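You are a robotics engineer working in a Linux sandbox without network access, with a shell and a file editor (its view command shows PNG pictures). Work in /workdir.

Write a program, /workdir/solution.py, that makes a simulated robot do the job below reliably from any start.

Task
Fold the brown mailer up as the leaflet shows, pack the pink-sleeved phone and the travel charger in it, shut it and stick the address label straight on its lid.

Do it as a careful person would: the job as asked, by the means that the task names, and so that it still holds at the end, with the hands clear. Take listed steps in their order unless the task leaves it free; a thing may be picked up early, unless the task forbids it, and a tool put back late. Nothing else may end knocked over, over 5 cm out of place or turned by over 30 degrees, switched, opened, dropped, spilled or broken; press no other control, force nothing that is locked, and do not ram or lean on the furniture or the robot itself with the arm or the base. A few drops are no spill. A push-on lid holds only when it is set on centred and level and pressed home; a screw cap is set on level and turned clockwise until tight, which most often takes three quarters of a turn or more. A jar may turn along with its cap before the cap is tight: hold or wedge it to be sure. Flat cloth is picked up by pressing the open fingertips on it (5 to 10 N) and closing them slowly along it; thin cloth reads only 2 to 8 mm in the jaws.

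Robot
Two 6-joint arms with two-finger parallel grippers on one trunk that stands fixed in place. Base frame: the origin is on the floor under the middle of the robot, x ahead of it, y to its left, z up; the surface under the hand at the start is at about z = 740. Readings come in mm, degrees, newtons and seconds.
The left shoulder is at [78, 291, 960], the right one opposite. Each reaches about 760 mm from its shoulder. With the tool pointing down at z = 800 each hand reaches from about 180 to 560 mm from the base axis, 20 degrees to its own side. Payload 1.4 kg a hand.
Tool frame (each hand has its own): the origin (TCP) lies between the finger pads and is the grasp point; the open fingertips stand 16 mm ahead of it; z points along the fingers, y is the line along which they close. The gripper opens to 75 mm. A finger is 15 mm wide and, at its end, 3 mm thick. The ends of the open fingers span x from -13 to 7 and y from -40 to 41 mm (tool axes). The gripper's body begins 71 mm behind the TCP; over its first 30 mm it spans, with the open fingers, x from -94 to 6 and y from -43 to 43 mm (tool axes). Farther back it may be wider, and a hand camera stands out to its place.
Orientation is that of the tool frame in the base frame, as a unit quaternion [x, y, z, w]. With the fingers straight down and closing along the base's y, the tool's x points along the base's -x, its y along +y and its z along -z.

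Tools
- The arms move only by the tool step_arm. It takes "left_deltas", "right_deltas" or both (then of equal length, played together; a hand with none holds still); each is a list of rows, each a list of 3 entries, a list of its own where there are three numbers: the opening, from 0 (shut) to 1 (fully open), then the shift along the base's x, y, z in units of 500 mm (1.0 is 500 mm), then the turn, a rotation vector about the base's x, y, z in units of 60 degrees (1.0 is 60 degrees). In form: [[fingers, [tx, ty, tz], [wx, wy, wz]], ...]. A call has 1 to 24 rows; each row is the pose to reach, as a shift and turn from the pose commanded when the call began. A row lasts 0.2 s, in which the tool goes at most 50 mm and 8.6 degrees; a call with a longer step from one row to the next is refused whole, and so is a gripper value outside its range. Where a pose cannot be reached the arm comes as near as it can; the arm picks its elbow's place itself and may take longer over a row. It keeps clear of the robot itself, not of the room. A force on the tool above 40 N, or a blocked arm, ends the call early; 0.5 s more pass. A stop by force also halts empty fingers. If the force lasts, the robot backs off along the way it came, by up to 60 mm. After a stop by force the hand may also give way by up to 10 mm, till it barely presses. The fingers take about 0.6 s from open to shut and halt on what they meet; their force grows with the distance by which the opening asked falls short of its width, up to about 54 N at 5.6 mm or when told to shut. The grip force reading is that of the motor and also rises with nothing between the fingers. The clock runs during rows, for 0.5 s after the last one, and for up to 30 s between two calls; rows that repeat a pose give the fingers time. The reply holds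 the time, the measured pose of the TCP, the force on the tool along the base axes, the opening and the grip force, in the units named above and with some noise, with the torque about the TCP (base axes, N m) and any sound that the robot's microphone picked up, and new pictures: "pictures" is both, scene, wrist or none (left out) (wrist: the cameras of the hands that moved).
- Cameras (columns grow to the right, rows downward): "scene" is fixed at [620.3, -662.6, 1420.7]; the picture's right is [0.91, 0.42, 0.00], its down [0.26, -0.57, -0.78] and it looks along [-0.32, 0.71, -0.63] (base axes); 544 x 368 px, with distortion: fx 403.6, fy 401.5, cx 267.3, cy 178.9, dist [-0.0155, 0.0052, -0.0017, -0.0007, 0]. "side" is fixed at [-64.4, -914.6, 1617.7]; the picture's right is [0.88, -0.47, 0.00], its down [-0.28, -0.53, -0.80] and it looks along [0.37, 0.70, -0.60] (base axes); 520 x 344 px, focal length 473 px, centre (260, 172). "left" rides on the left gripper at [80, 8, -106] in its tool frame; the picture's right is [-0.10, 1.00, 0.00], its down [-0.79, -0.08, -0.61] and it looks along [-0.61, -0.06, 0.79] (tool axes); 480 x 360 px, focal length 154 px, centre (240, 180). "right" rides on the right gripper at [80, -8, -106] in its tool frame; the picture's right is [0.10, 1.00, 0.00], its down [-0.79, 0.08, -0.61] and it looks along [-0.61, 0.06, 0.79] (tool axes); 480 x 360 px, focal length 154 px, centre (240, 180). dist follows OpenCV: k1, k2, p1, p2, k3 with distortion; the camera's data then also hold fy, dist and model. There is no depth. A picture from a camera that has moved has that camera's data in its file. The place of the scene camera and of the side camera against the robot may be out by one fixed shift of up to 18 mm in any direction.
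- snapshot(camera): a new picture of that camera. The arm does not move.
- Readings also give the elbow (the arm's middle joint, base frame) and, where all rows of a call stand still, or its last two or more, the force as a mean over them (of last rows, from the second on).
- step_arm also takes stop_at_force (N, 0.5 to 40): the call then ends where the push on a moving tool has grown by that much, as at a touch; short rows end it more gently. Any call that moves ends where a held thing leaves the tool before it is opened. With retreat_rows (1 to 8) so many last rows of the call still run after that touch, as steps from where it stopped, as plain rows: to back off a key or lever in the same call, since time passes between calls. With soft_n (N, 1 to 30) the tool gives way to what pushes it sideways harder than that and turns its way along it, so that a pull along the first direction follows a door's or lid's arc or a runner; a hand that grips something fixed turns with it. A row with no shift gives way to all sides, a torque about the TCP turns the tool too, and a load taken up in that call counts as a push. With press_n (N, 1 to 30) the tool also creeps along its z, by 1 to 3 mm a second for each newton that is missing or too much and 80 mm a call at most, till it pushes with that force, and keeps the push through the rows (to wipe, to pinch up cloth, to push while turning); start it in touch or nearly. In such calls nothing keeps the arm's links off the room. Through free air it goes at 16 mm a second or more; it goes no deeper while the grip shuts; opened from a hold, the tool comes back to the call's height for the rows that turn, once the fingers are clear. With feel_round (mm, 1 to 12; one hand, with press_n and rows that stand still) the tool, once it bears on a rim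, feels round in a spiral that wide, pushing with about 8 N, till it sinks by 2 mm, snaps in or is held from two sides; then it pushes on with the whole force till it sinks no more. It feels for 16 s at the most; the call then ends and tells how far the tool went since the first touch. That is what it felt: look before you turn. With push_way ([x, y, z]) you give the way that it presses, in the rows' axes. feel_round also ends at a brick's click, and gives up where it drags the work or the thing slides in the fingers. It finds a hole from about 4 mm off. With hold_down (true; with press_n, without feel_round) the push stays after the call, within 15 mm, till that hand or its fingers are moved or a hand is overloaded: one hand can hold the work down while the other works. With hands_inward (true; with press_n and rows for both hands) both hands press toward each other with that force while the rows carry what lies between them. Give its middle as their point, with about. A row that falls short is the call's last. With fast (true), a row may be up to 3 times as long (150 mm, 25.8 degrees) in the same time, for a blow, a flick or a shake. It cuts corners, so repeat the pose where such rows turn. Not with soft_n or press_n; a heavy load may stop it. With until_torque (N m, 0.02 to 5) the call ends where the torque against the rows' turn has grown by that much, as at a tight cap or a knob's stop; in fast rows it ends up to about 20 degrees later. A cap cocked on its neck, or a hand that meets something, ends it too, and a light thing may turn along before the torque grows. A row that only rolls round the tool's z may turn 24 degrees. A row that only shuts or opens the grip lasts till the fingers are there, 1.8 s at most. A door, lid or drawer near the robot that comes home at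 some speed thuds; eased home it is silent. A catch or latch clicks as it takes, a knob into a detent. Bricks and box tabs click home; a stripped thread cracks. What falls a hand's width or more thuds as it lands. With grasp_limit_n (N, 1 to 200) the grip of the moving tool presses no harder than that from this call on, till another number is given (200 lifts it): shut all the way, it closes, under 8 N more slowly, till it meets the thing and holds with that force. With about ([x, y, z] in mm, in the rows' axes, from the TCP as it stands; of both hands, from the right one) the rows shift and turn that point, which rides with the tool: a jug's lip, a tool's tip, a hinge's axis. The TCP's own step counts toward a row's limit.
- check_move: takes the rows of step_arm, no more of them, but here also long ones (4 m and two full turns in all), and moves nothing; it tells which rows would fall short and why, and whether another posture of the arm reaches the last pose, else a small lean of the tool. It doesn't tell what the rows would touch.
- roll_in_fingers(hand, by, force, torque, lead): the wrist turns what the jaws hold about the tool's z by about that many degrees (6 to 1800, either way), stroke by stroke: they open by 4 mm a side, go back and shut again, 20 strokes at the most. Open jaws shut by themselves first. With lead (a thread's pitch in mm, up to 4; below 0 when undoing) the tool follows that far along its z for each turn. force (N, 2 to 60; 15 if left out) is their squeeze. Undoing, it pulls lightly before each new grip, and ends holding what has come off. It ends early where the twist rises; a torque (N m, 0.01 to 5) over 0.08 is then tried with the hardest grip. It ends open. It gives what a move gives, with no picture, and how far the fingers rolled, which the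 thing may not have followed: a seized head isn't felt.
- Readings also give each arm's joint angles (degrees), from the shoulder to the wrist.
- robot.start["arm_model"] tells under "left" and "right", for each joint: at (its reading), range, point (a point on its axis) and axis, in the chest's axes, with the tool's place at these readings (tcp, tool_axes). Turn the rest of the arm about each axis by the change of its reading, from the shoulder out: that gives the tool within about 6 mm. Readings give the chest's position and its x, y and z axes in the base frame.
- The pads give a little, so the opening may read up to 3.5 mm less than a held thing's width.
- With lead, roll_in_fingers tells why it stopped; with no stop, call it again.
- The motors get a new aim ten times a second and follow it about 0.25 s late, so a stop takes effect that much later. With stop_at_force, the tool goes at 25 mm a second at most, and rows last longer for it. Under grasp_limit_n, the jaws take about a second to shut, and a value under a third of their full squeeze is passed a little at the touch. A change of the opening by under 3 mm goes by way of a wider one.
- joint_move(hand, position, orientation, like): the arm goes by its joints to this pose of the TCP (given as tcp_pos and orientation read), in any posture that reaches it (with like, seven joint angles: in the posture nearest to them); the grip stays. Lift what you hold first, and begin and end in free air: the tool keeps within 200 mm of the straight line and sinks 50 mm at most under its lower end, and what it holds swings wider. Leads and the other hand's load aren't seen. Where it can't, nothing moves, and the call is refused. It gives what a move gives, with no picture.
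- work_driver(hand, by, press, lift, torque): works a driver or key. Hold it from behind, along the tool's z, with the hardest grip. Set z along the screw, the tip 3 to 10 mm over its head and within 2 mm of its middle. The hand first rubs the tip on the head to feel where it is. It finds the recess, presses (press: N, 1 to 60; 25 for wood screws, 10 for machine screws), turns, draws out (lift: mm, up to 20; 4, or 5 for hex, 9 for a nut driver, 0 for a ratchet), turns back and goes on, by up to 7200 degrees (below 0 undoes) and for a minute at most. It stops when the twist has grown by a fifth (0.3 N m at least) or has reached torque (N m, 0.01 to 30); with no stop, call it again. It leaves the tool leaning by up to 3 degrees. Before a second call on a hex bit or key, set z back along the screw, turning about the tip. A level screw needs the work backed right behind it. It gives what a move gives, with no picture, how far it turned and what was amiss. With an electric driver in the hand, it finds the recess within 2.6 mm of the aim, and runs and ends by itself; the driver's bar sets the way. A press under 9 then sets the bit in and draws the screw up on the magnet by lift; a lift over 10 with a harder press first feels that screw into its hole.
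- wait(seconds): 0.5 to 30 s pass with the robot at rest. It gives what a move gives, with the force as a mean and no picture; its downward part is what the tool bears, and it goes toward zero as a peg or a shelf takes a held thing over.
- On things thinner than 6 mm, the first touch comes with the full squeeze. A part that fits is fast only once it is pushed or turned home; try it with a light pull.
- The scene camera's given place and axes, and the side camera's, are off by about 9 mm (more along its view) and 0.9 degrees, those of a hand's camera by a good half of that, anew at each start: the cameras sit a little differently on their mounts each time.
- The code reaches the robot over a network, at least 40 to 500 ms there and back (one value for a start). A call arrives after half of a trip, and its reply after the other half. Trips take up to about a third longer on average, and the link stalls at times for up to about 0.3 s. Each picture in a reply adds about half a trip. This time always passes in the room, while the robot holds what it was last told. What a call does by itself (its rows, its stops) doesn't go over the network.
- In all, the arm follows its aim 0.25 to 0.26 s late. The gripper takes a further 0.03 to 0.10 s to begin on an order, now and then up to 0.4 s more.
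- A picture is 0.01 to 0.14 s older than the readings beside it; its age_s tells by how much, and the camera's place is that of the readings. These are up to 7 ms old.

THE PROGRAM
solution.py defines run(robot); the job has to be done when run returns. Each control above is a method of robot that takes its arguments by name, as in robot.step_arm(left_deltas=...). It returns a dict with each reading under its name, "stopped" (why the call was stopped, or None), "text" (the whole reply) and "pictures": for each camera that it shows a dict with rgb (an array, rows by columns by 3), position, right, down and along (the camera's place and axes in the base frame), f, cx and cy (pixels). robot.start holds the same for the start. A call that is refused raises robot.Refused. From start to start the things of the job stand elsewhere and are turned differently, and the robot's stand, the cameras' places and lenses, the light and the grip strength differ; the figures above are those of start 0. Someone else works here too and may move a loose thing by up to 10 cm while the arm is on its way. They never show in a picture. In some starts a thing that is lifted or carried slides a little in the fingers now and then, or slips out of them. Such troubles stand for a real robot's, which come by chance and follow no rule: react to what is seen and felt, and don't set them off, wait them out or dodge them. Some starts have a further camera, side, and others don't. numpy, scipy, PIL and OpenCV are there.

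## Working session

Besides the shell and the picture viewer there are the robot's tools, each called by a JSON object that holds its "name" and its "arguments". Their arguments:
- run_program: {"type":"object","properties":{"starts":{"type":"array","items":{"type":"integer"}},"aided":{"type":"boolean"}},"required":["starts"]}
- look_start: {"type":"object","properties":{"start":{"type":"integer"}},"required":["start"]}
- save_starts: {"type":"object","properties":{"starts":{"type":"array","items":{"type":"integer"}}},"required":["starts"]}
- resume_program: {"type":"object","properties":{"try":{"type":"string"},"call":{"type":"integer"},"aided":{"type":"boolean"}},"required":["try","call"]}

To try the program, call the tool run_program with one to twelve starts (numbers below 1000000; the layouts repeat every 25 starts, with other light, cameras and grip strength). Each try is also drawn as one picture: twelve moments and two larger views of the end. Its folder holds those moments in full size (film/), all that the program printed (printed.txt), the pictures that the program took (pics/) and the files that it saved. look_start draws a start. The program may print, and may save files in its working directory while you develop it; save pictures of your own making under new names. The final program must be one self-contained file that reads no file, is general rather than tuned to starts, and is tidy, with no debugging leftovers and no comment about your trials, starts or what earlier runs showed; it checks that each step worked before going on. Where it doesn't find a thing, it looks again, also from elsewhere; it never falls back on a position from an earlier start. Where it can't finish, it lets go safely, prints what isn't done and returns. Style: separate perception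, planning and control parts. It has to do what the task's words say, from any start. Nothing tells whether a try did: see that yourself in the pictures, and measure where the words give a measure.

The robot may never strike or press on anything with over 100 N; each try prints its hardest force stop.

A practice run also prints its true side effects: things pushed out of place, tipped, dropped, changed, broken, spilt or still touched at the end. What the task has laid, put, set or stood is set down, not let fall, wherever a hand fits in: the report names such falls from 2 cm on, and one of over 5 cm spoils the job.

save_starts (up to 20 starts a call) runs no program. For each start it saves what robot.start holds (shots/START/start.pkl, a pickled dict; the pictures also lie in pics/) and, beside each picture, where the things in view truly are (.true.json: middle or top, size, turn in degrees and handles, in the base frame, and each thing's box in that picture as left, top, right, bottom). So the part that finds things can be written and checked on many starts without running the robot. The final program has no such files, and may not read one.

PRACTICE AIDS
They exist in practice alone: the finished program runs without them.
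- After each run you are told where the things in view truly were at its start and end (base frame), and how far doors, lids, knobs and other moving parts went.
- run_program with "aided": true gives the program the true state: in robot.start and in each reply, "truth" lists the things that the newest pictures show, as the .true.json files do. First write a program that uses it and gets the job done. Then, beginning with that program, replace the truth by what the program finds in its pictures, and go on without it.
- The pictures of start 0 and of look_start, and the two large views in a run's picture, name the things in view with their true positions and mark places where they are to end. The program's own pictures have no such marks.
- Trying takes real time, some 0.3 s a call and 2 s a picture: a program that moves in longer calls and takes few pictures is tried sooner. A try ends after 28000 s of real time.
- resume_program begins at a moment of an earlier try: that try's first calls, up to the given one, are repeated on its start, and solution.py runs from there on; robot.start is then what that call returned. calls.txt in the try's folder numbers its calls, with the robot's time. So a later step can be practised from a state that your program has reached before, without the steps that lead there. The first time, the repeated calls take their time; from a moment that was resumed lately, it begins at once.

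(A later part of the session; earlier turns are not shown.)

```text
truly, at the start (base frame, mm): brown mailer middle [465.0, 80.0, 741.0], turned 96.0 degrees; pink-sleeved phone middle [312.0, 358.0, 748.0], turned 101.0 degrees; brown mailer inside top [461.0, 80.0, 743.0], turned 96.0 degrees; travel charger middle [215.0, 243.0, 749.0], turned 48.0 degrees; address label middle [313.0, -327.0, 815.0], turned -85.0 degrees; brown mailer left lid wing middle [308.0, -46.0, 741.0], turned to 0.0 degrees (shut 90.0, open 0.0); brown mailer left back ear middle [395.0, -48.0, 741.0], turned to 0.0 degrees (shut 90.0, open 0.0); brown mailer right inner wall middle [445.0, 271.0, 741.0], turned to 0.0 degrees (shut 90.0, open 0.0); brown mailer right wall top middle [448.0, 239.0, 741.0], turned to 0.0 degrees (shut 90.0, open 0.0); brown mailer right back ear middle [369.0, 190.0, 741.0], turned to 0.0 degrees (shut 90.0, open 0.0); brown mailer right outer wall middle [452.0, 207.0, 741.0], turned to -0.0 degrees (shut 90.0, open 0.0); brown mailer lid middle [297.0, 62.0, 741.0], turned to -0.0 degrees (shut 90.0, open 0.0); brown mailer back wall middle [380.0, 71.0, 741.0], turned to -0.0 degrees (shut 90.0, open 0.0); brown mailer right lid wing middle [284.0, 170.0, 741.0], turned to 0.0 degrees (shut 90.0, open 0.0); brown mailer left outer wall middle [479.0, -46.0, 741.0], turned to -0.0 degrees (shut 90.0, open 0.0); brown mailer left wall top middle [483.0, -79.0, 741.0], turned to 0.0 degrees (shut 90.0, open 0.0)
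truly, at the end (base frame, mm): brown mailer middle [401.0, 27.0, 741.0], turned -88.0 degrees; pink-sleeved phone middle [399.0, 24.0, 751.0], turned 92.0 degrees; brown mailer inside top [405.0, 27.0, 743.0], turned -88.0 degrees; travel charger middle [395.0, 33.0, 769.0], turned -88.0 degrees; address label middle [403.0, 8.0, 799.0], turned -88.0 degrees; brown mailer right wall top middle [404.0, -68.0, 800.0], turned to 83.9 degrees (shut 90.0, open 0.0); brown mailer left wall top middle [397.0, 122.0, 800.0], turned to 83.0 degrees (shut 90.0, open 0.0); brown mailer right front ear middle [372.0, -69.0, 770.0], turned to 89.5 degrees (shut 90.0, open 0.0); brown mailer right outer wall middle [404.0, -71.0, 771.0], turned to 89.5 degrees (shut 90.0, open 0.0); brown mailer left front ear middle [364.0, 121.0, 770.0], turned to 89.5 degrees (shut 90.0, open 0.0); brown mailer left outer wall middle [397.0, 126.0, 771.0], turned to 89.6 degrees (shut 90.0, open 0.0); brown mailer right inner wall middle [404.0, -64.0, 772.0], turned to 95.4 degrees (shut 90.0, open 0.0); brown mailer right lid wing middle [404.0, -59.0, 776.0], turned to 91.6 degrees (shut 90.0, open 0.0); brown mailer left inner wall middle [397.0, 119.0, 772.0], turned to 96.2 degrees (shut 90.0, open 0.0); brown mailer left lid wing middle [397.0, 114.0, 776.0], turned to 90.6 degrees (shut 90.0, open 0.0); label feeder middle [356.0, -323.0, 777.0], turned -85.0 degrees
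truly, parts that move: brown mailer left lid wing turns from 90 (shut) to 0 (open) degrees: 0 at the start, -0.9 to 172 on the way, 90.6 at the end; brown mailer left back ear turns from 90 (shut) to 0 (open) degrees: 0 at the start, -33.9 to 172 on the way, 89.5 at the end; brown mailer right inner wall turns from 90 (shut) to 0 (open) degrees: 0 at the start, 0 to 110.3 on the way, 95.4 at the end; brown mailer right wall top turns from 90 (shut) to 0 (open) degrees: 0 at the start, 0 to 95.1 on the way, 83.9 at the end; brown mailer right back ear turns from 90 (shut) to 0 (open) degrees: 0 at the start, -34.9 to 172 on the way, 89.5 at the end; brown mailer right outer wall turns from 90 (shut) to 0 (open) degrees: -0 at the start, -4.4 to 90.4 on the way, 89.5 at the end; brown mailer lid turns from 90 (shut) to 0 (open) degrees: -0 at the start, -1.6 to 92.9 on the way, 91.1 at the end; brown mailer back wall turns from 90 (shut) to 0 (open) degrees: -0 at the start, -0.1 to 150.6 on the way, 91.3 at the end
The mailer is folded, packed, shut and labelled.

start 6011: the program ran to its end; ended at 1125 s after 572 calls; force stops 0; side effects: none; picture: runs/096_start6011/film.png
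truly, at the start (base frame, mm): brown mailer middle [477.0, 48.0, 741.0], turned -54.0 degrees; pink-sleeved phone middle [429.0, 484.0, 748.0], turned -128.0 degrees; brown mailer inside top [481.0, 50.0, 743.0], turned -54.0 degrees; travel charger middle [437.0, 301.0, 749.0], turned 4.0 degrees; address label middle [438.0, -191.0, 815.0], turned -117.0 degrees; brown mailer front wall middle [409.0, -3.0, 741.0], turned to 0.0 degrees (shut 90.0, open 0.0); brown mailer left front ear middle [339.0, 94.0, 741.0], turned to -0.0 degrees (shut 90.0, open 0.0); brown mailer left inner wall middle [364.0, 202.0, 741.0], turned to 0.0 degrees (shut 90.0, open 0.0); brown mailer left wall top middle [383.0, 176.0, 741.0], turned to 0.0 degrees (shut 90.0, open 0.0); brown mailer left outer wall middle [402.0, 150.0, 741.0], turned to -0.0 degrees (shut 90.0, open 0.0); brown mailer right front ear middle [481.0, -99.0, 741.0], turned to -0.0 degrees (shut 90.0, open 0.0); brown mailer left back ear middle [474.0, 194.0, 741.0], turned to 0.0 degrees (shut 90.0, open 0.0); label feeder middle [476.0, -210.0, 777.0], turned -117.0 degrees; brown mailer right outer wall middle [553.0, -55.0, 741.0], turned to -0.0 degrees (shut 90.0, open 0.0); brown mailer left lid wing middle [550.0, 236.0, 741.0], turned to 0.0 degrees (shut 90.0, open 0.0); brown mailer back wall middle [546.0, 99.0, 741.0], turned to -0.0 degrees (shut 90.0, open 0.0)
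truly, at the end (base frame, mm): brown mailer middle [402.0, 20.0, 741.0], turned -89.0 degrees; pink-sleeved phone middle [398.0, 23.0, 751.0], turned 90.0 degrees; travel charger middle [400.0, 23.0, 769.0], turned -91.0 degrees; address label middle [404.0, 2.0, 799.0], turned -90.0 degrees; brown mailer right wall top middle [402.0, -75.0, 800.0], turned to 84.6 degrees (shut 90.0, open 0.0); brown mailer left wall top middle [401.0, 116.0, 800.0], turned to 84.5 degrees (shut 90.0, open 0.0); label feeder middle [476.0, -210.0, 777.0], turned -117.0 degrees; brown mailer left front ear middle [369.0, 115.0, 770.0], turned to 89.5 degrees (shut 90.0, open 0.0); brown mailer right front ear middle [370.0, -75.0, 770.0], turned to 89.5 degrees (shut 90.0, open 0.0); brown mailer left outer wall middle [401.0, 119.0, 771.0], turned to 89.5 degrees (shut 90.0, open 0.0); brown mailer right outer wall middle [402.0, -78.0, 771.0], turned to 89.5 degrees (shut 90.0, open 0.0); brown mailer left inner wall middle [401.0, 112.0, 772.0], turned to 94.8 degrees (shut 90.0, open 0.0); brown mailer right inner wall middle [402.0, -71.0, 772.0], turned to 94.7 degrees (shut 90.0, open 0.0); brown mailer left lid wing middle [401.0, 107.0, 776.0], turned to 90.1 degrees (shut 90.0, open 0.0); brown mailer right lid wing middle [403.0, -66.0, 776.0], turned to 90.8 degrees (shut 90.0, open 0.0); brown mailer left back ear middle [432.0, 116.0, 769.0], turned to 89.5 degrees (shut 90.0, open 0.0)
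truly, parts that move: brown mailer front wall turns from 90 (shut) to 0 (open) degrees: 0 at the start, -0.1 to 160.3 on the way, 89 at the end; brown mailer left front ear turns from 90 (shut) to 0 (open) degrees: -0 at the start, -75.5 to 172 on the way, 89.5 at the end; brown mailer left inner wall turns from 90 (shut) to 0 (open) degrees: 0 at the start, 0 to 111.8 on the way, 94.8 at the end; brown mailer left wall top turns from 90 (shut) to 0 (open) degrees: 0 at the start, 0 to 97.4 on the way, 84.5 at the end; brown mailer left outer wall turns from 90 (shut) to 0 (open) degrees: -0 at the start, -0.2 to 90.5 on the way, 89.5 at the end; brown mailer right front ear turns from 90 (shut) to 0 (open) degrees: -0 at the start, -75.5 to 172 on the way, 89.5 at the end; brown mailer left back ear turns from 90 (shut) to 0 (open) degrees: 0 at the start, -37.6 to 172 on the way, 89.5 at the end; brown mailer right outer wall turns from 90 (shut) to 0 (open) degrees: -0 at the start, -4.4 to 90.4 on the way, 89.5 at the end
trying again: the charger is not in the fingers
The mailer is folded, packed, shut and labelled.

start 7005: the program ran to its end; ended at 1150 s after 575 calls; force stops 0; side effects: none; picture: runs/096_start7005/film.png
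truly, at the start (base frame, mm): brown mailer middle [424.0, 85.0, 741.0], turned -90.0 degrees; pink-sleeved phone middle [377.0, 398.0, 748.0], turned -102.0 degrees; brown mailer inside top [428.0, 85.0, 743.0], turned -90.0 degrees; travel charger middle [531.0, 326.0, 749.0], turned -129.0 degrees; address label middle [438.0, -289.0, 815.0], turned -64.0 degrees; brown mailer right front ear middle [340.0, -34.0, 741.0], turned to -0.0 degrees (shut 90.0, open 0.0); brown mailer left inner wall middle [425.0, 277.0, 741.0], turned to 0.0 degrees (shut 90.0, open 0.0); brown mailer left wall top middle [425.0, 245.0, 741.0], turned to 0.0 degrees (shut 90.0, open 0.0); brown mailer left front ear middle [341.0, 205.0, 741.0], turned to -0.0 degrees (shut 90.0, open 0.0); brown mailer left outer wall middle [425.0, 213.0, 741.0], turned to -0.0 degrees (shut 90.0, open 0.0); brown mailer front wall middle [339.0, 85.0, 741.0], turned to -0.0 degrees (shut 90.0, open 0.0); brown mailer right outer wall middle [424.0, -42.0, 741.0], turned to -0.0 degrees (shut 90.0, open 0.0); brown mailer right wall top middle [424.0, -75.0, 741.0], turned to 0.0 degrees (shut 90.0, open 0.0); brown mailer right inner wall middle [424.0, -106.0, 741.0], turned to 0.0 degrees (shut 90.0, open 0.0); brown mailer left back ear middle [509.0, 205.0, 741.0], turned to 0.0 degrees (shut 90.0, open 0.0); brown mailer right back ear middle [508.0, -35.0, 741.0], turned to 0.0 degrees (shut 90.0, open 0.0)
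truly, at the end (base frame, mm): brown mailer middle [421.0, 23.0, 741.0], turned -64.0 degrees; pink-sleeved phone middle [418.0, 25.0, 751.0], turned 115.0 degrees; brown mailer inside top [425.0, 25.0, 743.0], turned -64.0 degrees; travel charger middle [416.0, 29.0, 769.0], turned 115.0 degrees; address label middle [429.0, 4.0, 799.0], turned -64.0 degrees; brown mailer left wall top middle [380.0, 109.0, 800.0], turned to 85.2 degrees (shut 90.0, open 0.0); brown mailer left back ear middle [408.0, 122.0, 769.0], turned to 89.5 degrees (shut 90.0, open 0.0); brown mailer left outer wall middle [379.0, 112.0, 771.0], turned to 89.5 degrees (shut 90.0, open 0.0); label feeder middle [476.0, -270.0, 777.0], turned -64.0 degrees; brown mailer right wall top middle [463.0, -63.0, 800.0], turned to 84.4 degrees (shut 90.0, open 0.0); brown mailer right front ear middle [434.0, -76.0, 770.0], turned to 89.5 degrees (shut 90.0, open 0.0); brown mailer left inner wall middle [382.0, 106.0, 772.0], turned to 94.1 degrees (shut 90.0, open 0.0); brown mailer left lid wing middle [384.0, 101.0, 776.0], turned to 90.9 degrees (shut 90.0, open 0.0); brown mailer right outer wall middle [464.0, -66.0, 771.0], turned to 89.5 degrees (shut 90.0, open 0.0); brown mailer right lid wing middle [459.0, -55.0, 776.0], turned to 90.8 degrees (shut 90.0, open 0.0); brown mailer right inner wall middle [461.0, -59.0, 772.0], turned to 94.8 degrees (shut 90.0, open 0.0)
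truly, parts that move: brown mailer right front ear turns from 90 (shut) to 0 (open) degrees: -0 at the start, -72.6 to 172 on the way, 89.5 at the end; brown mailer left inner wall turns from 90 (shut) to 0 (open) degrees: 0 at the start, 0 to 111.3 on the way, 94.1 at the end; brown mailer left wall top turns from 90 (shut) to 0 (open) degrees: 0 at the start, 0 to 98.6 on the way, 85.2 at the end; brown mailer left front ear turns from 90 (shut) to 0 (open) degrees: -0 at the start, -72.6 to 172 on the way, 89.5 at the end; brown mailer left outer wall turns from 90 (shut) to 0 (open) degrees: -0 at the start, -0.2 to 90.4 on the way, 89.5 at the end; brown mailer front wall turns from 90 (shut) to 0 (open) degrees: -0 at the start, -0 to 159.6 on the way, 89 at the end; brown mailer right outer wall turns from 90 (shut) to 0 (open) degrees: -0 at the start, -5.4 to 90.4 on the way, 89.5 at the end; brown mailer right wall top turns from 90 (shut) to 0 (open) degrees: 0 at the start, 0 to 98.2 on the way, 84.4 at the end
trying again: the finger left its way round the crease
The mailer is folded, packed, shut and labelled.

start 8016: the program ran to its end; ended at 1253 s after 644 calls; force stops 0; side effects: none; picture: runs/096_start8016/film.png
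truly, at the start (base frame, mm): brown mailer middle [521.0, 8.0, 741.0], turned 134.0 degrees; pink-sleeved phone middle [376.0, 262.0, 748.0], turned 159.0 degrees; brown mailer inside top [518.0, 5.0, 743.0], turned 134.0 degrees; travel charger middle [549.0, 286.0, 749.0], turned -119.0 degrees; address label middle [341.0, -324.0, 815.0], turned -98.0 degrees; brown mailer tuck flap middle [342.0, -166.0, 741.0], turned to -0.0 degrees (shut 90.0, open 0.0); brown mailer right lid wing middle [323.0, -33.0, 741.0], turned to 0.0 degrees (shut 90.0, open 0.0); brown mailer lid middle [399.0, -110.0, 741.0], turned to -0.0 degrees (shut 90.0, open 0.0); brown mailer right inner wall middle [387.0, 145.0, 741.0], turned to 0.0 degrees (shut 90.0, open 0.0); brown mailer right wall top middle [409.0, 123.0, 741.0], turned to 0.0 degrees (shut 90.0, open 0.0); brown mailer right back ear middle [377.0, 35.0, 741.0], turned to 0.0 degrees (shut 90.0, open 0.0); brown mailer right outer wall middle [431.0, 99.0, 741.0], turned to -0.0 degrees (shut 90.0, open 0.0); brown mailer back wall middle [459.0, -52.0, 741.0], turned to -0.0 degrees (shut 90.0, open 0.0); brown mailer right front ear middle [497.0, 153.0, 741.0], turned to -0.0 degrees (shut 90.0, open 0.0); brown mailer left lid wing middle [475.0, -188.0, 741.0], turned to 0.0 degrees (shut 90.0, open 0.0); label feeder middle [384.0, -330.0, 777.0], turned -98.0 degrees
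truly, at the end (base frame, mm): brown mailer middle [396.0, 22.0, 741.0], turned -87.0 degrees; pink-sleeved phone middle [394.0, 20.0, 751.0], turned 93.0 degrees; brown mailer inside top [400.0, 22.0, 743.0], turned -87.0 degrees; address label middle [399.0, 5.0, 799.0], turned -87.0 degrees; brown mailer left wall top middle [392.0, 117.0, 800.0], turned to 85.1 degrees (shut 90.0, open 0.0); brown mailer right wall top middle [401.0, -73.0, 800.0], turned to 83.8 degrees (shut 90.0, open 0.0); brown mailer left outer wall middle [392.0, 120.0, 771.0], turned to 89.5 degrees (shut 90.0, open 0.0); brown mailer left front ear middle [360.0, 115.0, 770.0], turned to 89.5 degrees (shut 90.0, open 0.0); brown mailer right outer wall middle [401.0, -77.0, 771.0], turned to 89.5 degrees (shut 90.0, open 0.0); brown mailer left inner wall middle [392.0, 113.0, 772.0], turned to 94.1 degrees (shut 90.0, open 0.0); brown mailer left lid wing middle [393.0, 109.0, 776.0], turned to 90.4 degrees (shut 90.0, open 0.0); brown mailer right inner wall middle [401.0, -69.0, 772.0], turned to 95.5 degrees (shut 90.0, open 0.0); brown mailer right lid wing middle [401.0, -65.0, 776.0], turned to 91.2 degrees (shut 90.0, open 0.0); brown mailer left back ear middle [423.0, 118.0, 769.0], turned to 89.5 degrees (shut 90.0, open 0.0); label feeder middle [384.0, -330.0, 777.0], turned -98.0 degrees; brown mailer right back ear middle [432.0, -72.0, 769.0], turned to 89.5 degrees (shut 90.0, open 0.0)
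truly, parts that move: brown mailer tuck flap turns from 90 (shut) to 0 (open) degrees: -0 at the start, -0.6 to 109.1 on the way, 88.5 at the end; brown mailer right lid wing turns from 90 (shut) to 0 (open) degrees: 0 at the start, -19.1 to 172 on the way, 91.2 at the end; brown mailer lid turns from 90 (shut) to 0 (open) degrees: -0 at the start, -4 to 92.1 on the way, 91.1 at the end; brown mailer right inner wall turns from 90 (shut) to 0 (open) degrees: 0 at the start, 0 to 113.1 on the way, 95.5 at the end; brown mailer right wall top turns from 90 (shut) to 0 (open) degrees: 0 at the start, 0 to 95.6 on the way, 83.8 at the end; brown mailer right back ear turns from 90 (shut) to 0 (open) degrees: 0 at the start, -40.7 to 172 on the way, 89.5 at the end; brown mailer right outer wall turns from 90 (shut) to 0 (open) degrees: -0 at the start, -2.6 to 90.4 on the way, 89.5 at the end; brown mailer back wall turns from 90 (shut) to 0 (open) degrees: -0 at the start, -0.1 to 152.1 on the way, 91.3 at the end
trying again: stopped in row 14 (left hand): the held thing left the tool; the commanded pose is now the measured one
The mailer is folded, packed, shut and labelled.

start 9020: the program ran to its end; ended at 1072 s after 508 calls; force stops 0; side effects: none; picture: runs/096_start9020/film.png
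truly, at the start (base frame, mm): brown mailer middle [459.0, -73.0, 741.0], turned -74.0 degrees; pink-sleeved phone middle [631.0, 177.0, 748.0], turned 47.0 degrees; brown mailer inside top [463.0, -72.0, 743.0], turned -74.0 degrees; travel charger middle [497.0, 285.0, 749.0], turned -159.0 degrees; address label middle [415.0, -405.0, 815.0], turned -89.0 degrees; brown mailer right front ear middle [412.0, -211.0, 741.0], turned to -0.0 degrees (shut 90.0, open 0.0); brown mailer left front ear middle [345.0, 19.0, 741.0], turned to -0.0 degrees (shut 90.0, open 0.0); brown mailer front wall middle [377.0, -97.0, 741.0], turned to 0.0 degrees (shut 90.0, open 0.0); brown mailer left inner wall middle [406.0, 111.0, 741.0], turned to 0.0 degrees (shut 90.0, open 0.0); brown mailer left wall top middle [415.0, 81.0, 741.0], turned to 0.0 degrees (shut 90.0, open 0.0); brown mailer left outer wall middle [424.0, 50.0, 741.0], turned to -0.0 degrees (shut 90.0, open 0.0); brown mailer right outer wall middle [495.0, -195.0, 741.0], turned to -0.0 degrees (shut 90.0, open 0.0); brown mailer right wall top middle [504.0, -226.0, 741.0], turned to 0.0 degrees (shut 90.0, open 0.0); brown mailer right inner wall middle [513.0, -257.0, 741.0], turned to 0.0 degrees (shut 90.0, open 0.0); brown mailer left back ear middle [507.0, 66.0, 741.0], turned to 0.0 degrees (shut 90.0, open 0.0); brown mailer right back ear middle [574.0, -164.0, 741.0], turned to 0.0 degrees (shut 90.0, open 0.0)
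truly, at the end (base frame, mm): brown mailer middle [392.0, 26.0, 741.0], turned -88.0 degrees; brown mailer inside top [396.0, 26.0, 743.0], turned -88.0 degrees; travel charger middle [392.0, 24.0, 769.0], turned 93.0 degrees; address label middle [395.0, 3.0, 799.0], turned -89.0 degrees; brown mailer right wall top middle [395.0, -69.0, 800.0], turned to 84.4 degrees (shut 90.0, open 0.0); brown mailer left wall top middle [388.0, 121.0, 800.0], turned to 84.2 degrees (shut 90.0, open 0.0); brown mailer right front ear middle [363.0, -70.0, 770.0], turned to 89.5 degrees (shut 90.0, open 0.0); brown mailer right outer wall middle [395.0, -72.0, 771.0], turned to 89.5 degrees (shut 90.0, open 0.0); brown mailer left front ear middle [356.0, 120.0, 770.0], turned to 89.5 degrees (shut 90.0, open 0.0); brown mailer left outer wall middle [388.0, 125.0, 771.0], turned to 89.5 degrees (shut 90.0, open 0.0); brown mailer right inner wall middle [395.0, -65.0, 772.0], turned to 94.9 degrees (shut 90.0, open 0.0); brown mailer right lid wing middle [395.0, -60.0, 776.0], turned to 91.2 degrees (shut 90.0, open 0.0); brown mailer left inner wall middle [388.0, 118.0, 772.0], turned to 95.1 degrees (shut 90.0, open 0.0); brown mailer right back ear middle [426.0, -68.0, 769.0], turned to 89.5 degrees (shut 90.0, open 0.0); brown mailer left back ear middle [419.0, 123.0, 769.0], turned to 89.5 degrees (shut 90.0, open 0.0); brown mailer lid middle [392.0, 26.0, 797.0], turned to 91.1 degrees (shut 90.0, open 0.0)
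truly, parts that move: brown mailer right front ear turns from 90 (shut) to 0 (open) degrees: -0 at the start, -70 to 172 on the way, 89.5 at the end; brown mailer left front ear turns from 90 (shut) to 0 (open) degrees: -0 at the start, -70 to 172 on the way, 89.5 at the end; brown mailer front wall turns from 90 (shut) to 0 (open) degrees: 0 at the start, 0 to 158.9 on the way, 89 at the end; brown mailer left inner wall turns from 90 (shut) to 0 (open) degrees: 0 at the start, 0 to 110.5 on the way, 95.1 at the end; brown mailer left wall top turns from 90 (shut) to 0 (open) degrees: 0 at the start, 0 to 98.8 on the way, 84.2 at the end; brown mailer left outer wall turns from 90 (shut) to 0 (open) degrees: -0 at the start, -0.2 to 90.4 on the way, 89.5 at the end; brown mailer right outer wall turns from 90 (shut) to 0 (open) degrees: -0 at the start, -4.9 to 90.4 on the way, 89.5 at the end; brown mailer right wall top turns from 90 (shut) to 0 (open) degrees: 0 at the start, 0 to 98.4 on the way, 84.4 at the end
The mailer is folded, packed, shut and labelled.

start 10004: the program ran to its end; ended at 1044 s after 514 calls; force stops 0; side effects: none; picture: runs/096_start10004/film.png
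truly, at the start (base frame, mm): brown mailer middle [514.0, 86.0, 741.0], turned 160.0 degrees; pink-sleeved phone middle [442.0, 331.0, 748.0], turned -39.0 degrees; brown mailer inside top [513.0, 82.0, 743.0], turned 160.0 degrees; travel charger middle [559.0, 336.0, 749.0], turned -98.0 degrees; address label middle [412.0, -398.0, 815.0], turned -125.0 degrees; brown mailer right lid wing middle [354.0, -37.0, 741.0], turned to 0.0 degrees (shut 90.0, open 0.0); brown mailer right inner wall middle [334.0, 151.0, 741.0], turned to -0.0 degrees (shut 90.0, open 0.0); brown mailer right front ear middle [430.0, 206.0, 741.0], turned to -0.0 degrees (shut 90.0, open 0.0); brown mailer tuck flap middle [429.0, -149.0, 741.0], turned to -0.0 degrees (shut 90.0, open 0.0); brown mailer right wall top middle [364.0, 140.0, 741.0], turned to -0.0 degrees (shut 90.0, open 0.0); brown mailer lid middle [456.0, -73.0, 741.0], turned to -0.0 degrees (shut 90.0, open 0.0); brown mailer right back ear middle [373.0, 48.0, 741.0], turned to 0.0 degrees (shut 90.0, open 0.0); brown mailer right outer wall middle [394.0, 129.0, 741.0], turned to -0.0 degrees (shut 90.0, open 0.0); brown mailer back wall middle [485.0, 5.0, 741.0], turned to -0.0 degrees (shut 90.0, open 0.0); brown mailer left lid wing middle [558.0, -111.0, 741.0], turned to 0.0 degrees (shut 90.0, open 0.0); brown mailer front wall middle [543.0, 166.0, 741.0], turned to 0.0 degrees (shut 90.0, open 0.0)
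truly, at the end (base frame, mm): brown mailer middle [397.0, 23.0, 741.0], turned -89.0 degrees; pink-sleeved phone middle [397.0, 25.0, 751.0], turned -90.0 degrees; brown mailer inside top [401.0, 23.0, 743.0], turned -89.0 degrees; travel charger middle [397.0, 24.0, 769.0], turned -89.0 degrees; address label middle [393.0, 7.0, 799.0], turned -89.0 degrees; brown mailer left wall top middle [395.0, 118.0, 800.0], turned to 84.9 degrees (shut 90.0, open 0.0); brown mailer right wall top middle [400.0, -72.0, 800.0], turned to 84.8 degrees (shut 90.0, open 0.0); brown mailer right front ear middle [367.0, -73.0, 770.0], turned to 89.5 degrees (shut 90.0, open 0.0); brown mailer left front ear middle [363.0, 117.0, 770.0], turned to 89.5 degrees (shut 90.0, open 0.0); brown mailer left outer wall middle [395.0, 122.0, 771.0], turned to 89.5 degrees (shut 90.0, open 0.0); brown mailer right outer wall middle [400.0, -75.0, 771.0], turned to 89.5 degrees (shut 90.0, open 0.0); brown mailer left inner wall middle [395.0, 114.0, 772.0], turned to 94.4 degrees (shut 90.0, open 0.0); brown mailer left lid wing middle [396.0, 110.0, 776.0], turned to 90.6 degrees (shut 90.0, open 0.0); brown mailer right inner wall middle [399.0, -68.0, 772.0], turned to 94.5 degrees (shut 90.0, open 0.0); brown mailer right lid wing middle [400.0, -63.0, 776.0], turned to 91.7 degrees (shut 90.0, open 0.0); brown mailer left back ear middle [426.0, 119.0, 769.0], turned to 89.5 degrees (shut 90.0, open 0.0)
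truly, parts that move: brown mailer right lid wing turns from 90 (shut) to 0 (open) degrees: 0 at the start, -7.4 to 172 on the way, 91.7 at the end; brown mailer right inner wall turns from 90 (shut) to 0 (open) degrees: -0 at the start, -0 to 111.6 on the way, 94.5 at the end; brown mailer right front ear turns from 90 (shut) to 0 (open) degrees: -0 at the start, -67.6 to 172 on the way, 89.5 at the end; brown mailer tuck flap turns from 90 (shut) to 0 (open) degrees: -0 at the start, -1.2 to 116.1 on the way, 88.5 at the end; brown mailer right wall top turns from 90 (shut) to 0 (open) degrees: -0 at the start, -0 to 98.5 on the way, 84.8 at the end; brown mailer lid turns from 90 (shut) to 0 (open) degrees: -0 at the start, -3 to 92.5 on the way, 91.1 at the end; brown mailer right back ear turns from 90 (shut) to 0 (open) degrees: 0 at the start, -31.6 to 172 on the way, 89.5 at the end; brown mailer right outer wall turns from 90 (shut) to 0 (open) degrees: -0 at the start, -6.1 to 90.4 on the way, 89.5 at the end
The mailer is folded, packed, shut and labelled.

start 11024: the program ran to its end; ended at 1230 s after 573 calls; force stops 0; side effects: none; picture: runs/096_start11024/film.png
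truly, at the start (base frame, mm): brown mailer middle [478.0, -124.0, 741.0], turned -32.0 degrees; pink-sleeved phone middle [321.0, 112.0, 748.0], turned 109.0 degrees; brown mailer inside top [480.0, -121.0, 743.0], turned -32.0 degrees; travel charger middle [489.0, 174.0, 749.0], turned 164.0 degrees; address label middle [308.0, -375.0, 815.0], turned -118.0 degrees; brown mailer left front ear middle [332.0, -132.0, 741.0], turned to -0.0 degrees (shut 90.0, open 0.0); brown mailer front wall middle [433.0, -196.0, 741.0], turned to 0.0 degrees (shut 90.0, open 0.0); brown mailer left inner wall middle [316.0, -22.0, 741.0], turned to 0.0 degrees (shut 90.0, open 0.0); brown mailer left back ear middle [421.0, 11.0, 741.0], turned to 0.0 degrees (shut 90.0, open 0.0); brown mailer left wall top middle [343.0, -39.0, 741.0], turned to 0.0 degrees (shut 90.0, open 0.0); label feeder middle [346.0, -395.0, 777.0], turned -118.0 degrees; brown mailer left outer wall middle [370.0, -56.0, 741.0], turned to -0.0 degrees (shut 90.0, open 0.0); brown mailer left lid wing middle [477.0, 78.0, 741.0], turned to 0.0 degrees (shut 90.0, open 0.0); brown mailer right front ear middle [535.0, -259.0, 741.0], turned to -0.0 degrees (shut 90.0, open 0.0); brown mailer back wall middle [523.0, -52.0, 741.0], turned to -0.0 degrees (shut 90.0, open 0.0); brown mailer right outer wall middle [586.0, -192.0, 741.0], turned to -0.0 degrees (shut 90.0, open 0.0)
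truly, at the end (base frame, mm): brown mailer middle [407.0, 29.0, 741.0], turned -87.0 degrees; pink-sleeved phone middle [406.0, 31.0, 751.0], turned 93.0 degrees; brown mailer inside top [411.0, 29.0, 743.0], turned -87.0 degrees; address label middle [414.0, 14.0, 799.0], turned -87.0 degrees; brown mailer left wall top middle [402.0, 124.0, 800.0], turned to 84.1 degrees (shut 90.0, open 0.0); brown mailer right wall top middle [412.0, -66.0, 800.0], turned to 85.0 degrees (shut 90.0, open 0.0); brown mailer left outer wall middle [402.0, 128.0, 771.0], turned to 89.5 degrees (shut 90.0, open 0.0); brown mailer left front ear middle [370.0, 122.0, 770.0], turned to 89.5 degrees (shut 90.0, open 0.0); brown mailer right front ear middle [380.0, -68.0, 770.0], turned to 89.5 degrees (shut 90.0, open 0.0); brown mailer right outer wall middle [412.0, -69.0, 771.0], turned to 89.5 degrees (shut 90.0, open 0.0); brown mailer left inner wall middle [402.0, 120.0, 772.0], turned to 95.2 degrees (shut 90.0, open 0.0); brown mailer left lid wing middle [403.0, 116.0, 776.0], turned to 91.0 degrees (shut 90.0, open 0.0); brown mailer right inner wall middle [412.0, -62.0, 772.0], turned to 94.3 degrees (shut 90.0, open 0.0); brown mailer right lid wing middle [412.0, -57.0, 776.0], turned to 91.4 degrees (shut 90.0, open 0.0); brown mailer left back ear middle [433.0, 126.0, 769.0], turned to 89.5 degrees (shut 90.0, open 0.0); brown mailer right back ear middle [443.0, -64.0, 769.0], turned to 89.5 degrees (shut 90.0, open 0.0)
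truly, parts that move: brown mailer left front ear turns from 90 (shut) to 0 (open) degrees: -0 at the start, -69.5 to 172 on the way, 89.5 at the end; brown mailer front wall turns from 90 (shut) to 0 (open) degrees: 0 at the start, -1 to 158.9 on the way, 89 at the end; brown mailer left inner wall turns from 90 (shut) to 0 (open) degrees: 0 at the start, 0 to 110.8 on the way, 95.2 at the end; brown mailer left back ear turns from 90 (shut) to 0 (open) degrees: 0 at the start, -29.6 to 172 on the way, 89.5 at the end; brown mailer left wall top turns from 90 (shut) to 0 (open) degrees: 0 at the start, 0 to 96.6 on the way, 84.1 at the end; brown mailer left outer wall turns from 90 (shut) to 0 (open) degrees: -0 at the start, -0.2 to 90.5 on the way, 89.5 at the end; brown mailer left lid wing turns from 90 (shut) to 0 (open) degrees: 0 at the start, 0 to 172 on the way, 91 at the end; brown mailer right front ear turns from 90 (shut) to 0 (open) degrees: -0 at the start, -69.5 to 171.9 on the way, 89.5 at the end
trying again: stopped in row 14 (left hand): the held thing left the tool; the commanded pose is now the measured one
The mailer is folded, packed, shut and labelled.
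```

View /workdir/runs/096_start4022/film.png

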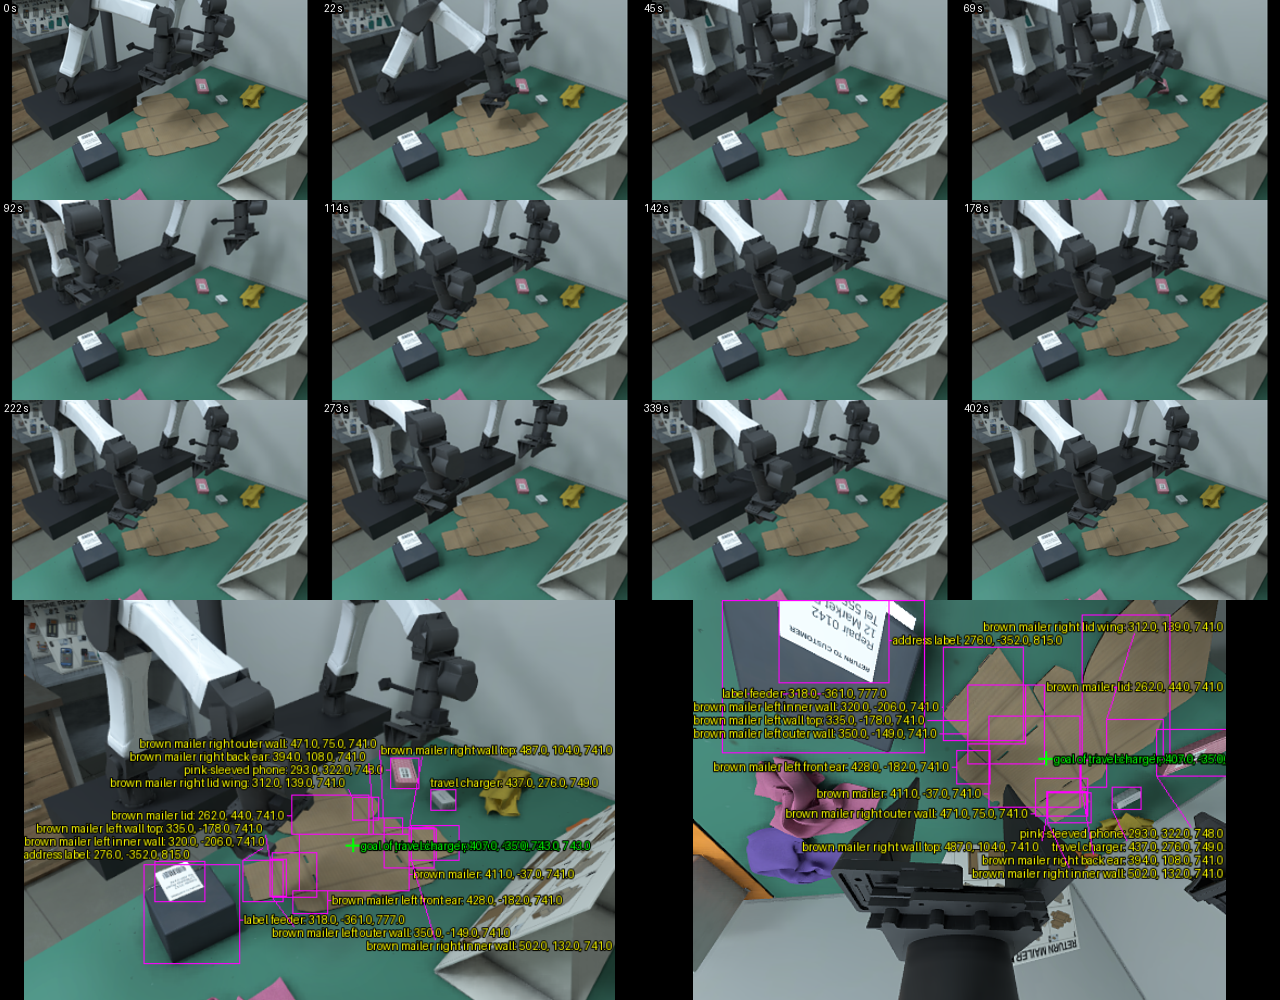

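```bash
cd /workdir; cat src/40_plan.py; cat src/x30.py; cat t72.py
```

```text
# ============================================================================ planning

UPRIGHT = np.array([[0, -1, 0, 0], [-1, 0, 0, 0], [0, 0, -1, 0], [0, 0, 0, 1.0]])
FINGER = 4.0                # half the thickness of the shut fingertips
FACING_ROBOT = -90.0        # the mailer's yaw with its front wall toward the robot
CARRY_HEIGHT = 95.0         # of the fingertips, to take a thing over the walls
SHOULDERS = np.array([(78, 291), (78, -291)])


def stance(side, u, v, z, heading=0.0, pitch=0.0, roll=0.0, finger=0.0):
    """Fingertip pose in the mailer's frame, given as for its right side and mirrored for the left.

    Upright, the fingers point down and close along u, with the camera toward the front. Roll leans
    the hand outward, pitch leans it to the front, heading turns it so that it looks inward.
    The point given lies `finger` mm from the middle toward the outer finger.
    """
    return (shift(side * u, v, z) @ rz(side * heading) @ rx(pitch) @ ry(side * roll)
            @ shift(-side * finger, 0, 0) @ UPRIGHT)


def label_stance(v, z, gap, lean, heading, pitch):
    """Fingertip pose that leans toward -v and has the tip of its lower finger at (v, z)."""
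    return shift(0, v, z) @ rx(lean) @ shift(0, gap / 2, 0) @ stance(1, 0, 0, 0, heading, pitch)


LABEL_TURNS = [(25, 90, 0), (20, 90, 0), (25, -90, 0), (16, 90, 0), (25, -90, -15), (16, -90, -15)]


def turns_of(pose):
    """Heading, pitch and roll (see stance) of a hand turned this way from upright."""
    return Rotation.from_matrix(pose[:3, :3]).as_euler("ZXY", degrees=True)


LOOKOUTS = [(340, 210, 14), (420, 320, 14), (300, 340, 0), (470, 170, 20)]      # x, distance to the side, pitch
CALIBRATION_STANCES = [        # u, v, z, heading, pitch, roll
    (170, 20, 90, 10, -5, 45), (90, 70, 60, -10, -10, 40), (30, -10, 80, 0, 20, 5), (70, -60, 60, 55, 15, 10),
    (120, -20, 70, 85, -15, -10), (100, -90, 70, 35, 20, 35), (130, -40, 120, -15, 10, 0),
]


def work_line(feeder, room=300, ahead=np.inf):
    """The y at which the mailer is folded: in the middle, but with room for a hand between it and the feeder.

    Only that part of the feeder counts which is less than `ahead` from the robot.
    """
    corners = apply(feeder, rectangle(*FEEDER_SIZE[:2]))
    rim = np.linspace(corners, np.roll(corners, 1, axis=0)).reshape(-1, 3)
    return np.max(rim[rim[:, 0] < ahead, 1] + room, initial=-10)


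class Swing:
    """A spot on a panel's outer face (right side of the mailer) as one crease is folded."""

    def __init__(self, panel, x, y, crease, folds=None):
        self.panel, self.spot, self.crease, self.folds = panel, shift(x, y, -CARD / 2), crease, folds or {}

    def frame(self, angle):
        """The spot's frame: y points away from the panel's crease, z the way that it folds."""
        return Mailer((0, 0, 0), {**self.folds, self.crease: angle}).frames(np.eye(4))[self.panel] @ self.spot

    def point(self, angle, out=0.0, behind=0.0):
        return apply(self.frame(angle), (0, out, -behind))

    def behind(self, angle, turns, depth, clear=0.0):
        """Where the shut fingertips are when they reach `depth` past this spot of an edge and bear on the panel."""
        frame, axis = self.frame(angle), -stance(1, 0, 0, 0, *turns)[:3, 2]
        normal = frame[:3, 2]
        axis = unit(axis - min(0, axis @ normal) * normal)
        return frame[:3, 3] - depth * axis - (FINGER + clear) * unit(normal - (normal @ axis) * axis)

    def force(self, angle, inward, onward):
        return self.frame(angle)[:3, :3] @ (0, -inward, onward)


def rest_angle(fold):
    """Where a crease springs back to after it was folded this far."""
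    return max(0.0, 0.56 * (fold - 8))


def sweep(start, end, step=10.0):
    return np.linspace(start, end, int(np.ceil(abs(end - start) / step)) + 1)


SIDE_CREASES = ("outer", "top", "inner")


def side_folds(total):
    """The three creases of a side wall once its inner panel has turned by `total` in all."""
    return np.clip(total - np.array([0, 90, 180]), 0, 90)


def inner_spot(x, y, folds):
    """A spot on the right inner wall, with the side's three creases folded this far."""
    return Swing(("inner", 1), x, y, ("outer", 1), {(name, 1): fold for name, fold in zip(SIDE_CREASES, folds)})


def span_to_wall(tip, outer, roll):
    """The opening at which the outer finger meets the right outer wall while the inner one has its tip here."""
    face = np.outer(np.linspace(0, WALL, 30), (cosd(outer), sind(outer))) + (HALF_U + 2, CARD / 2) - tip[::2]
    across, along = (face @ [[cosd(roll), sind(roll)], [-sind(roll), cosd(roll)]]).T
    return across[along >= min(0, along[-1])].max()


TUCK_SPOT = 36.0            # how far from its crease the fingertip bears on the tuck flap
LID_MOMENT, TUCK_MOMENT = 200.0, 185.0      # N mm at which these creases give way


def tuck_force(tuck, lid_share, tuck_share):
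    """Force along and onto the tuck flap that bends the lid's crease and its own by these shares of their strength."""
    onto = tuck_share * TUCK_MOMENT / TUCK_SPOT
    along = (lid_share * LID_MOMENT - onto * (TUCK_SPOT + LID * cosd(tuck))) / (LID * sind(tuck))
    return np.array([0, np.clip(along, -0.6 * onto, 0.6 * onto), onto])


BLANK_MIDDLE = np.array([0.0, 53.0, 0.0])       # the flat blank turns in the least room about this point
SEATS = np.array([(152, -63, 1, -1), (152, 63, 1, 1), (105, 119, 1, 0.35), (87.5, 224, 0.8, 0.6), (0, -109, 0, -1)])
SEAT_PAIRS = [(0, 1), (0, 2), (0, 3), (1, 4), (2, 4), (3, 4)]
EASY_REACH = 494.0          # of an upright hand on the table, from its shoulder


def seat_pose(side, place, seat, out=0.0):
    """Pose of the shut fingertips on the table in a corner of the blank, or this far out of it.

    Beyond its easy reach the hand leans toward its shoulder.
    """
    tip = apply(on_table(*place), (*(seat[:2] + out * unit(seat[2:])), 0))
    x, y = tip[:2] - SHOULDERS[int(side > 0)]
    lean = np.clip((np.hypot(x, y) - EASY_REACH) / 2.7, 0, 30)
    return shift(*tip) @ turn(lean * unit((y, -x, 0))) @ rz(FACING_ROBOT) @ stance(side, 0, 0, 0, -48, 8)


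class Slide:
    """A way for the flat blank, in small stages, past all that must stay put and within both hands' reach.

    The hands lead the blank in a cage: one fingertip in each of two opposite corners of its outline.
    The right hand stays `margin` clear of the feeder; both may go `stretch` beyond their easy reach.
    """

    CAGES = [(SEATS[a] * (s, 1, s, 1), SEATS[b] * (-s, 1, -s, 1))[::order]
             for a, b in SEAT_PAIRS for s in (-1, 1) for order in (-1, 1)]

    def __init__(self, table, feeder, start, goal, margin, stretch):
        self.danger = ramp(table.room, 30, 0) ** 2
        ahead = GRID[..., 0] > max(table.edge + 15, 295 - stretch / 3)
        self.within = [ahead & (np.linalg.norm(GRID - shoulder, axis=-1) < EASY_REACH + stretch) for shoulder in SHOULDERS]
        corners, heel = apply(feeder, rectangle(*FEEDER_SIZE[:2])), 95 * seat_pose(1, goal, SEATS[0])[:3, 0]
        self.within[1] &= ~footprint([corners + share * heel for share in (0, 0.5, 1)], margin)
        short = wrap(goal[2] - start[2])
        angles = [short] + [short - np.copysign(360, short)] * int(abs(short) > 130)
        self.places = min((self._way(start, goal, angle) for angle in angles), key=lambda way: way[0])[1]

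    def _fits(self, cage, yaw):
        """Where the blank's middle may lie for the hands to reach this cage."""
        tips = [apply(rz(yaw), (*seat[:2], 0) - BLANK_MIDDLE)[:2] for seat in cage]
        left, right = (np.roll(area, -np.round(tip / CELL).astype(int), (0, 1)) for area, tip in zip(self.within, tips))
        return left & right & (tips[0][1] - tips[1][1] > 170)

    def _way(self, start, goal, angle):
        first, last = (cells(apply(on_table(*place), BLANK_MIDDLE)) for place in (start, goal))
        aside = np.sum(((GRID - GRID[tuple(last)] + (12, 0)) / (70, 200)) ** 2, axis=-1)
        steps = np.array([(i, j) for i in range(-5, 6) for j in range(-5, 6)])
        yaws = start[2] + np.linspace(0, angle, int(max(abs(angle) / 10, np.abs(first - last).max() / 4)) + 2)
        costs = [np.full(aside.shape, 1e6)]
        costs[0][tuple(first)] = 0
        opening = [self._fits(cage, yaws[1]) for cage in self.CAGES if self._fits(cage, yaws[0])[tuple(first)]]
        stuck = 100.0 * ~np.any(opening, axis=0)
        for before, yaw in zip(yaws, yaws[1:]):
            held = np.any([self._fits(cage, before) & self._fits(cage, yaw) for cage in self.CAGES], axis=0)
            risk = cv2.filter2D(self.danger, -1, stencil([o - BLANK_MIDDLE for o in FLAT_BLANK], yaw))
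            costs.append(cv2.erode(costs[-1], np.ones((11, 11))) + 1 + aside + 3000 * risk + stuck
                         + 10 * cv2.blur(1.0 - held, (7, 7)))
            stuck = 0
        way = [last]
        for cost in costs[-2::-1]:
            way.append(min(way[-1] + steps, key=lambda cell: cost[tuple(cell)] + 0.004 * np.sum((cell - way[-1]) ** 2)))
        places = [(*(GRID[tuple(cell)] - apply(rz(yaw), BLANK_MIDDLE)[:2]), yaw) for cell, yaw in zip(way[::-1], yaws)]
        return costs[-1][tuple(last)], np.array([start] + places[1:-1] + [(*goal[:2], yaws[-1])])

    def swept(self, margin):
        """The cells that the blank or a fingertip comes near."""
        tips = [seat_pose(1, place, seat * (side, 1, side, 1), 6) for place in self.places for seat in SEATS for side in (-1, 1)]
        return (footprint([outline for place in self.places for outline in Mailer(place).outlines()], margin)
                | footprint([apply(tip, rectangle(4, 4)) for tip in tips], margin + 24))

    def first_stroke(self):
        """The cage in which the blank gets farthest, and the places that it passes."""
        def stages(cage):
            fits = [self._fits(cage, p[2])[tuple(cells(apply(on_table(*p), BLANK_MIDDLE)))] for p in self.places]
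            return (fits + [False]).index(False)

        cage = max(self.CAGES, key=stages)
        return cage, self.places[:stages(cage)]


def stations(table, feeder):
    """The mailer's place for each part of the work: where the hands reach it and have room."""
    line = work_line(feeder)
    x = next((x for x in (400, 392, 385) if table.room[paint(Mailer((x, line, -80)).outlines()) > 0].min() > 12), 378)
    y = max(min(line, 45), line - 53)
    return {"front": (max(x, table.edge + 78), line, -80), "back": (min(x, 388), line, -100),
            "ears": (400 - max(0, y - 50) / 15, y, -90 + np.clip((y - 45) / 8, 0, 9)),
            "sides": (400, max(line, work_line(feeder, 322, 430)), -90), "packing": (400, 20, -65), "lid": (404, 20, -90)}


def grasps(kind, leans=((5, 0),)):
    """Fingertip poses, in a thing's own frame, that take it across its width from either end."""
    return [rz(end) @ stance(-1, 0, 0, kind.size[2] - 11, 90, pitch, roll) for pitch, roll in leans for end in (0, 180)]


LEANS = sorted(((pitch, roll) for pitch in (5, 20, 35, 50) for roll in (0, -12, 12, -24, 24)), key=lambda l: l[0] + 3 * abs(l[1]))


def parking_places(table, taken, thing):
    """Places clear of the `taken` cells where the left hand can leave a thing, the handiest first."""
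    free = ((table.room > 16) & (GRID[..., 0] > table.edge + 12) & ~taken).astype(np.float32)
    span = np.linalg.norm(GRID - SHOULDERS[0], axis=-1)
    cost = (np.abs(span - 350) + 0.3 * np.abs(GRID[..., 1] - thing.place[1]) + 2 * np.maximum(90 - table.room, 0)
            + 3 * np.maximum(GRID[..., 1] + 130 - table.left, 0))
    places = []
    for yaw in range(-180, 0, 15):
        crowded = 1 - cv2.filter2D(free, -1, stencil([rectangle(thing.kind.size[0] + 8, 84)], yaw))
        total = cost + 5000 * crowded + 1e4 * (GRID[..., 1] < 100)
        places.append((total.min() + abs(yaw + 135) / 3, (*GRID[np.unravel_index(total.argmin(), total.shape)], yaw)))
    return [place for _, place in sorted(places)]


def footprint(polygons, margin):
    return cv2.distanceTransform((paint(polygons) == 0).astype(np.uint8), cv2.DIST_L2, 5) * CELL <= margin
def experiment(job,r):
    steps(job,0,0);job.bring('front');checkpoint(job,'slid')
# planning dry run per layout: first slide (with parking) and packing; prints the least room to the left wall
exec(open('scan.py').read())
print0=print
def left_edge(edge,room):
    rows=(GRID[:,0,0]>edge+40)&(GRID[:,0,0]<edge+140)
    return np.median(GRID[0,::-1,1][(room[rows]>0)[:,::-1].argmax(1)])
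G['print']=lambda *a,**k:None
Bench.inspect=lambda s,*a:s.park(-1,1);Job.look_again=lambda *a:True;Bench.search=lambda s,k,*a:s.things[k];Rig.look=lambda *a:None
_m=Rig.move
def mv(self,paths,**o):
    for name,s in paths.items():
        if name=='left' and JOB.table:
            H=self[name]
            for q,g in H.rows([s] if isinstance(s,Stop) else s)[0][::2]:
                c,r=balls(H.arm,q,g);REC['wall']=min(REC['wall'],JOB.table.left-(c[:,1]+r).max())
    _m(self,paths,**o)
    if sys._getframe(1).f_code.co_name=='pick' and self['left'].gap==0: self['left'].gap=sys._getframe(1).f_locals['thing'].kind.size[1]
Rig.move=mv
Bench.confirm_mailer=lambda *a:None;_p=Moves.set_down
def put(self,thing,grasp,h): OUT.append('%s%s'%(thing.kind.name[0],thing.place));_p(self,thing,grasp,h)
Moves.set_down=put
Moves.shove=lambda self,cage,places:setattr(self.mailer,'place',np.array([*places[-1][:2],wrap(places[-1][2])]))
for s in map(int,sys.argv[1:] or range(25)):
    edge,room,blank,goods=MAPS[s];OUT=[];REC['wall']=999
    def act(job):
        T=object.__new__(Table);T.edge,T.room,T.left=edge,room.astype(np.float32),left_edge(edge,room);job.table=T
        job.things={k:Thing(k,goods[k.name]) for k in (PHONE,CHARGER,LABEL)}
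        job.bring('front');OUT.append('|');job.mailer=Mailer(stations(T,job.feeder)['packing'],F4);job.pack()
    r=attempt(act,blank,{},goods['label'])
    print0(s,'left %.0f wall %.0f'%(JOB.table.left,REC['wall']),*OUT,r,flush=True)
```

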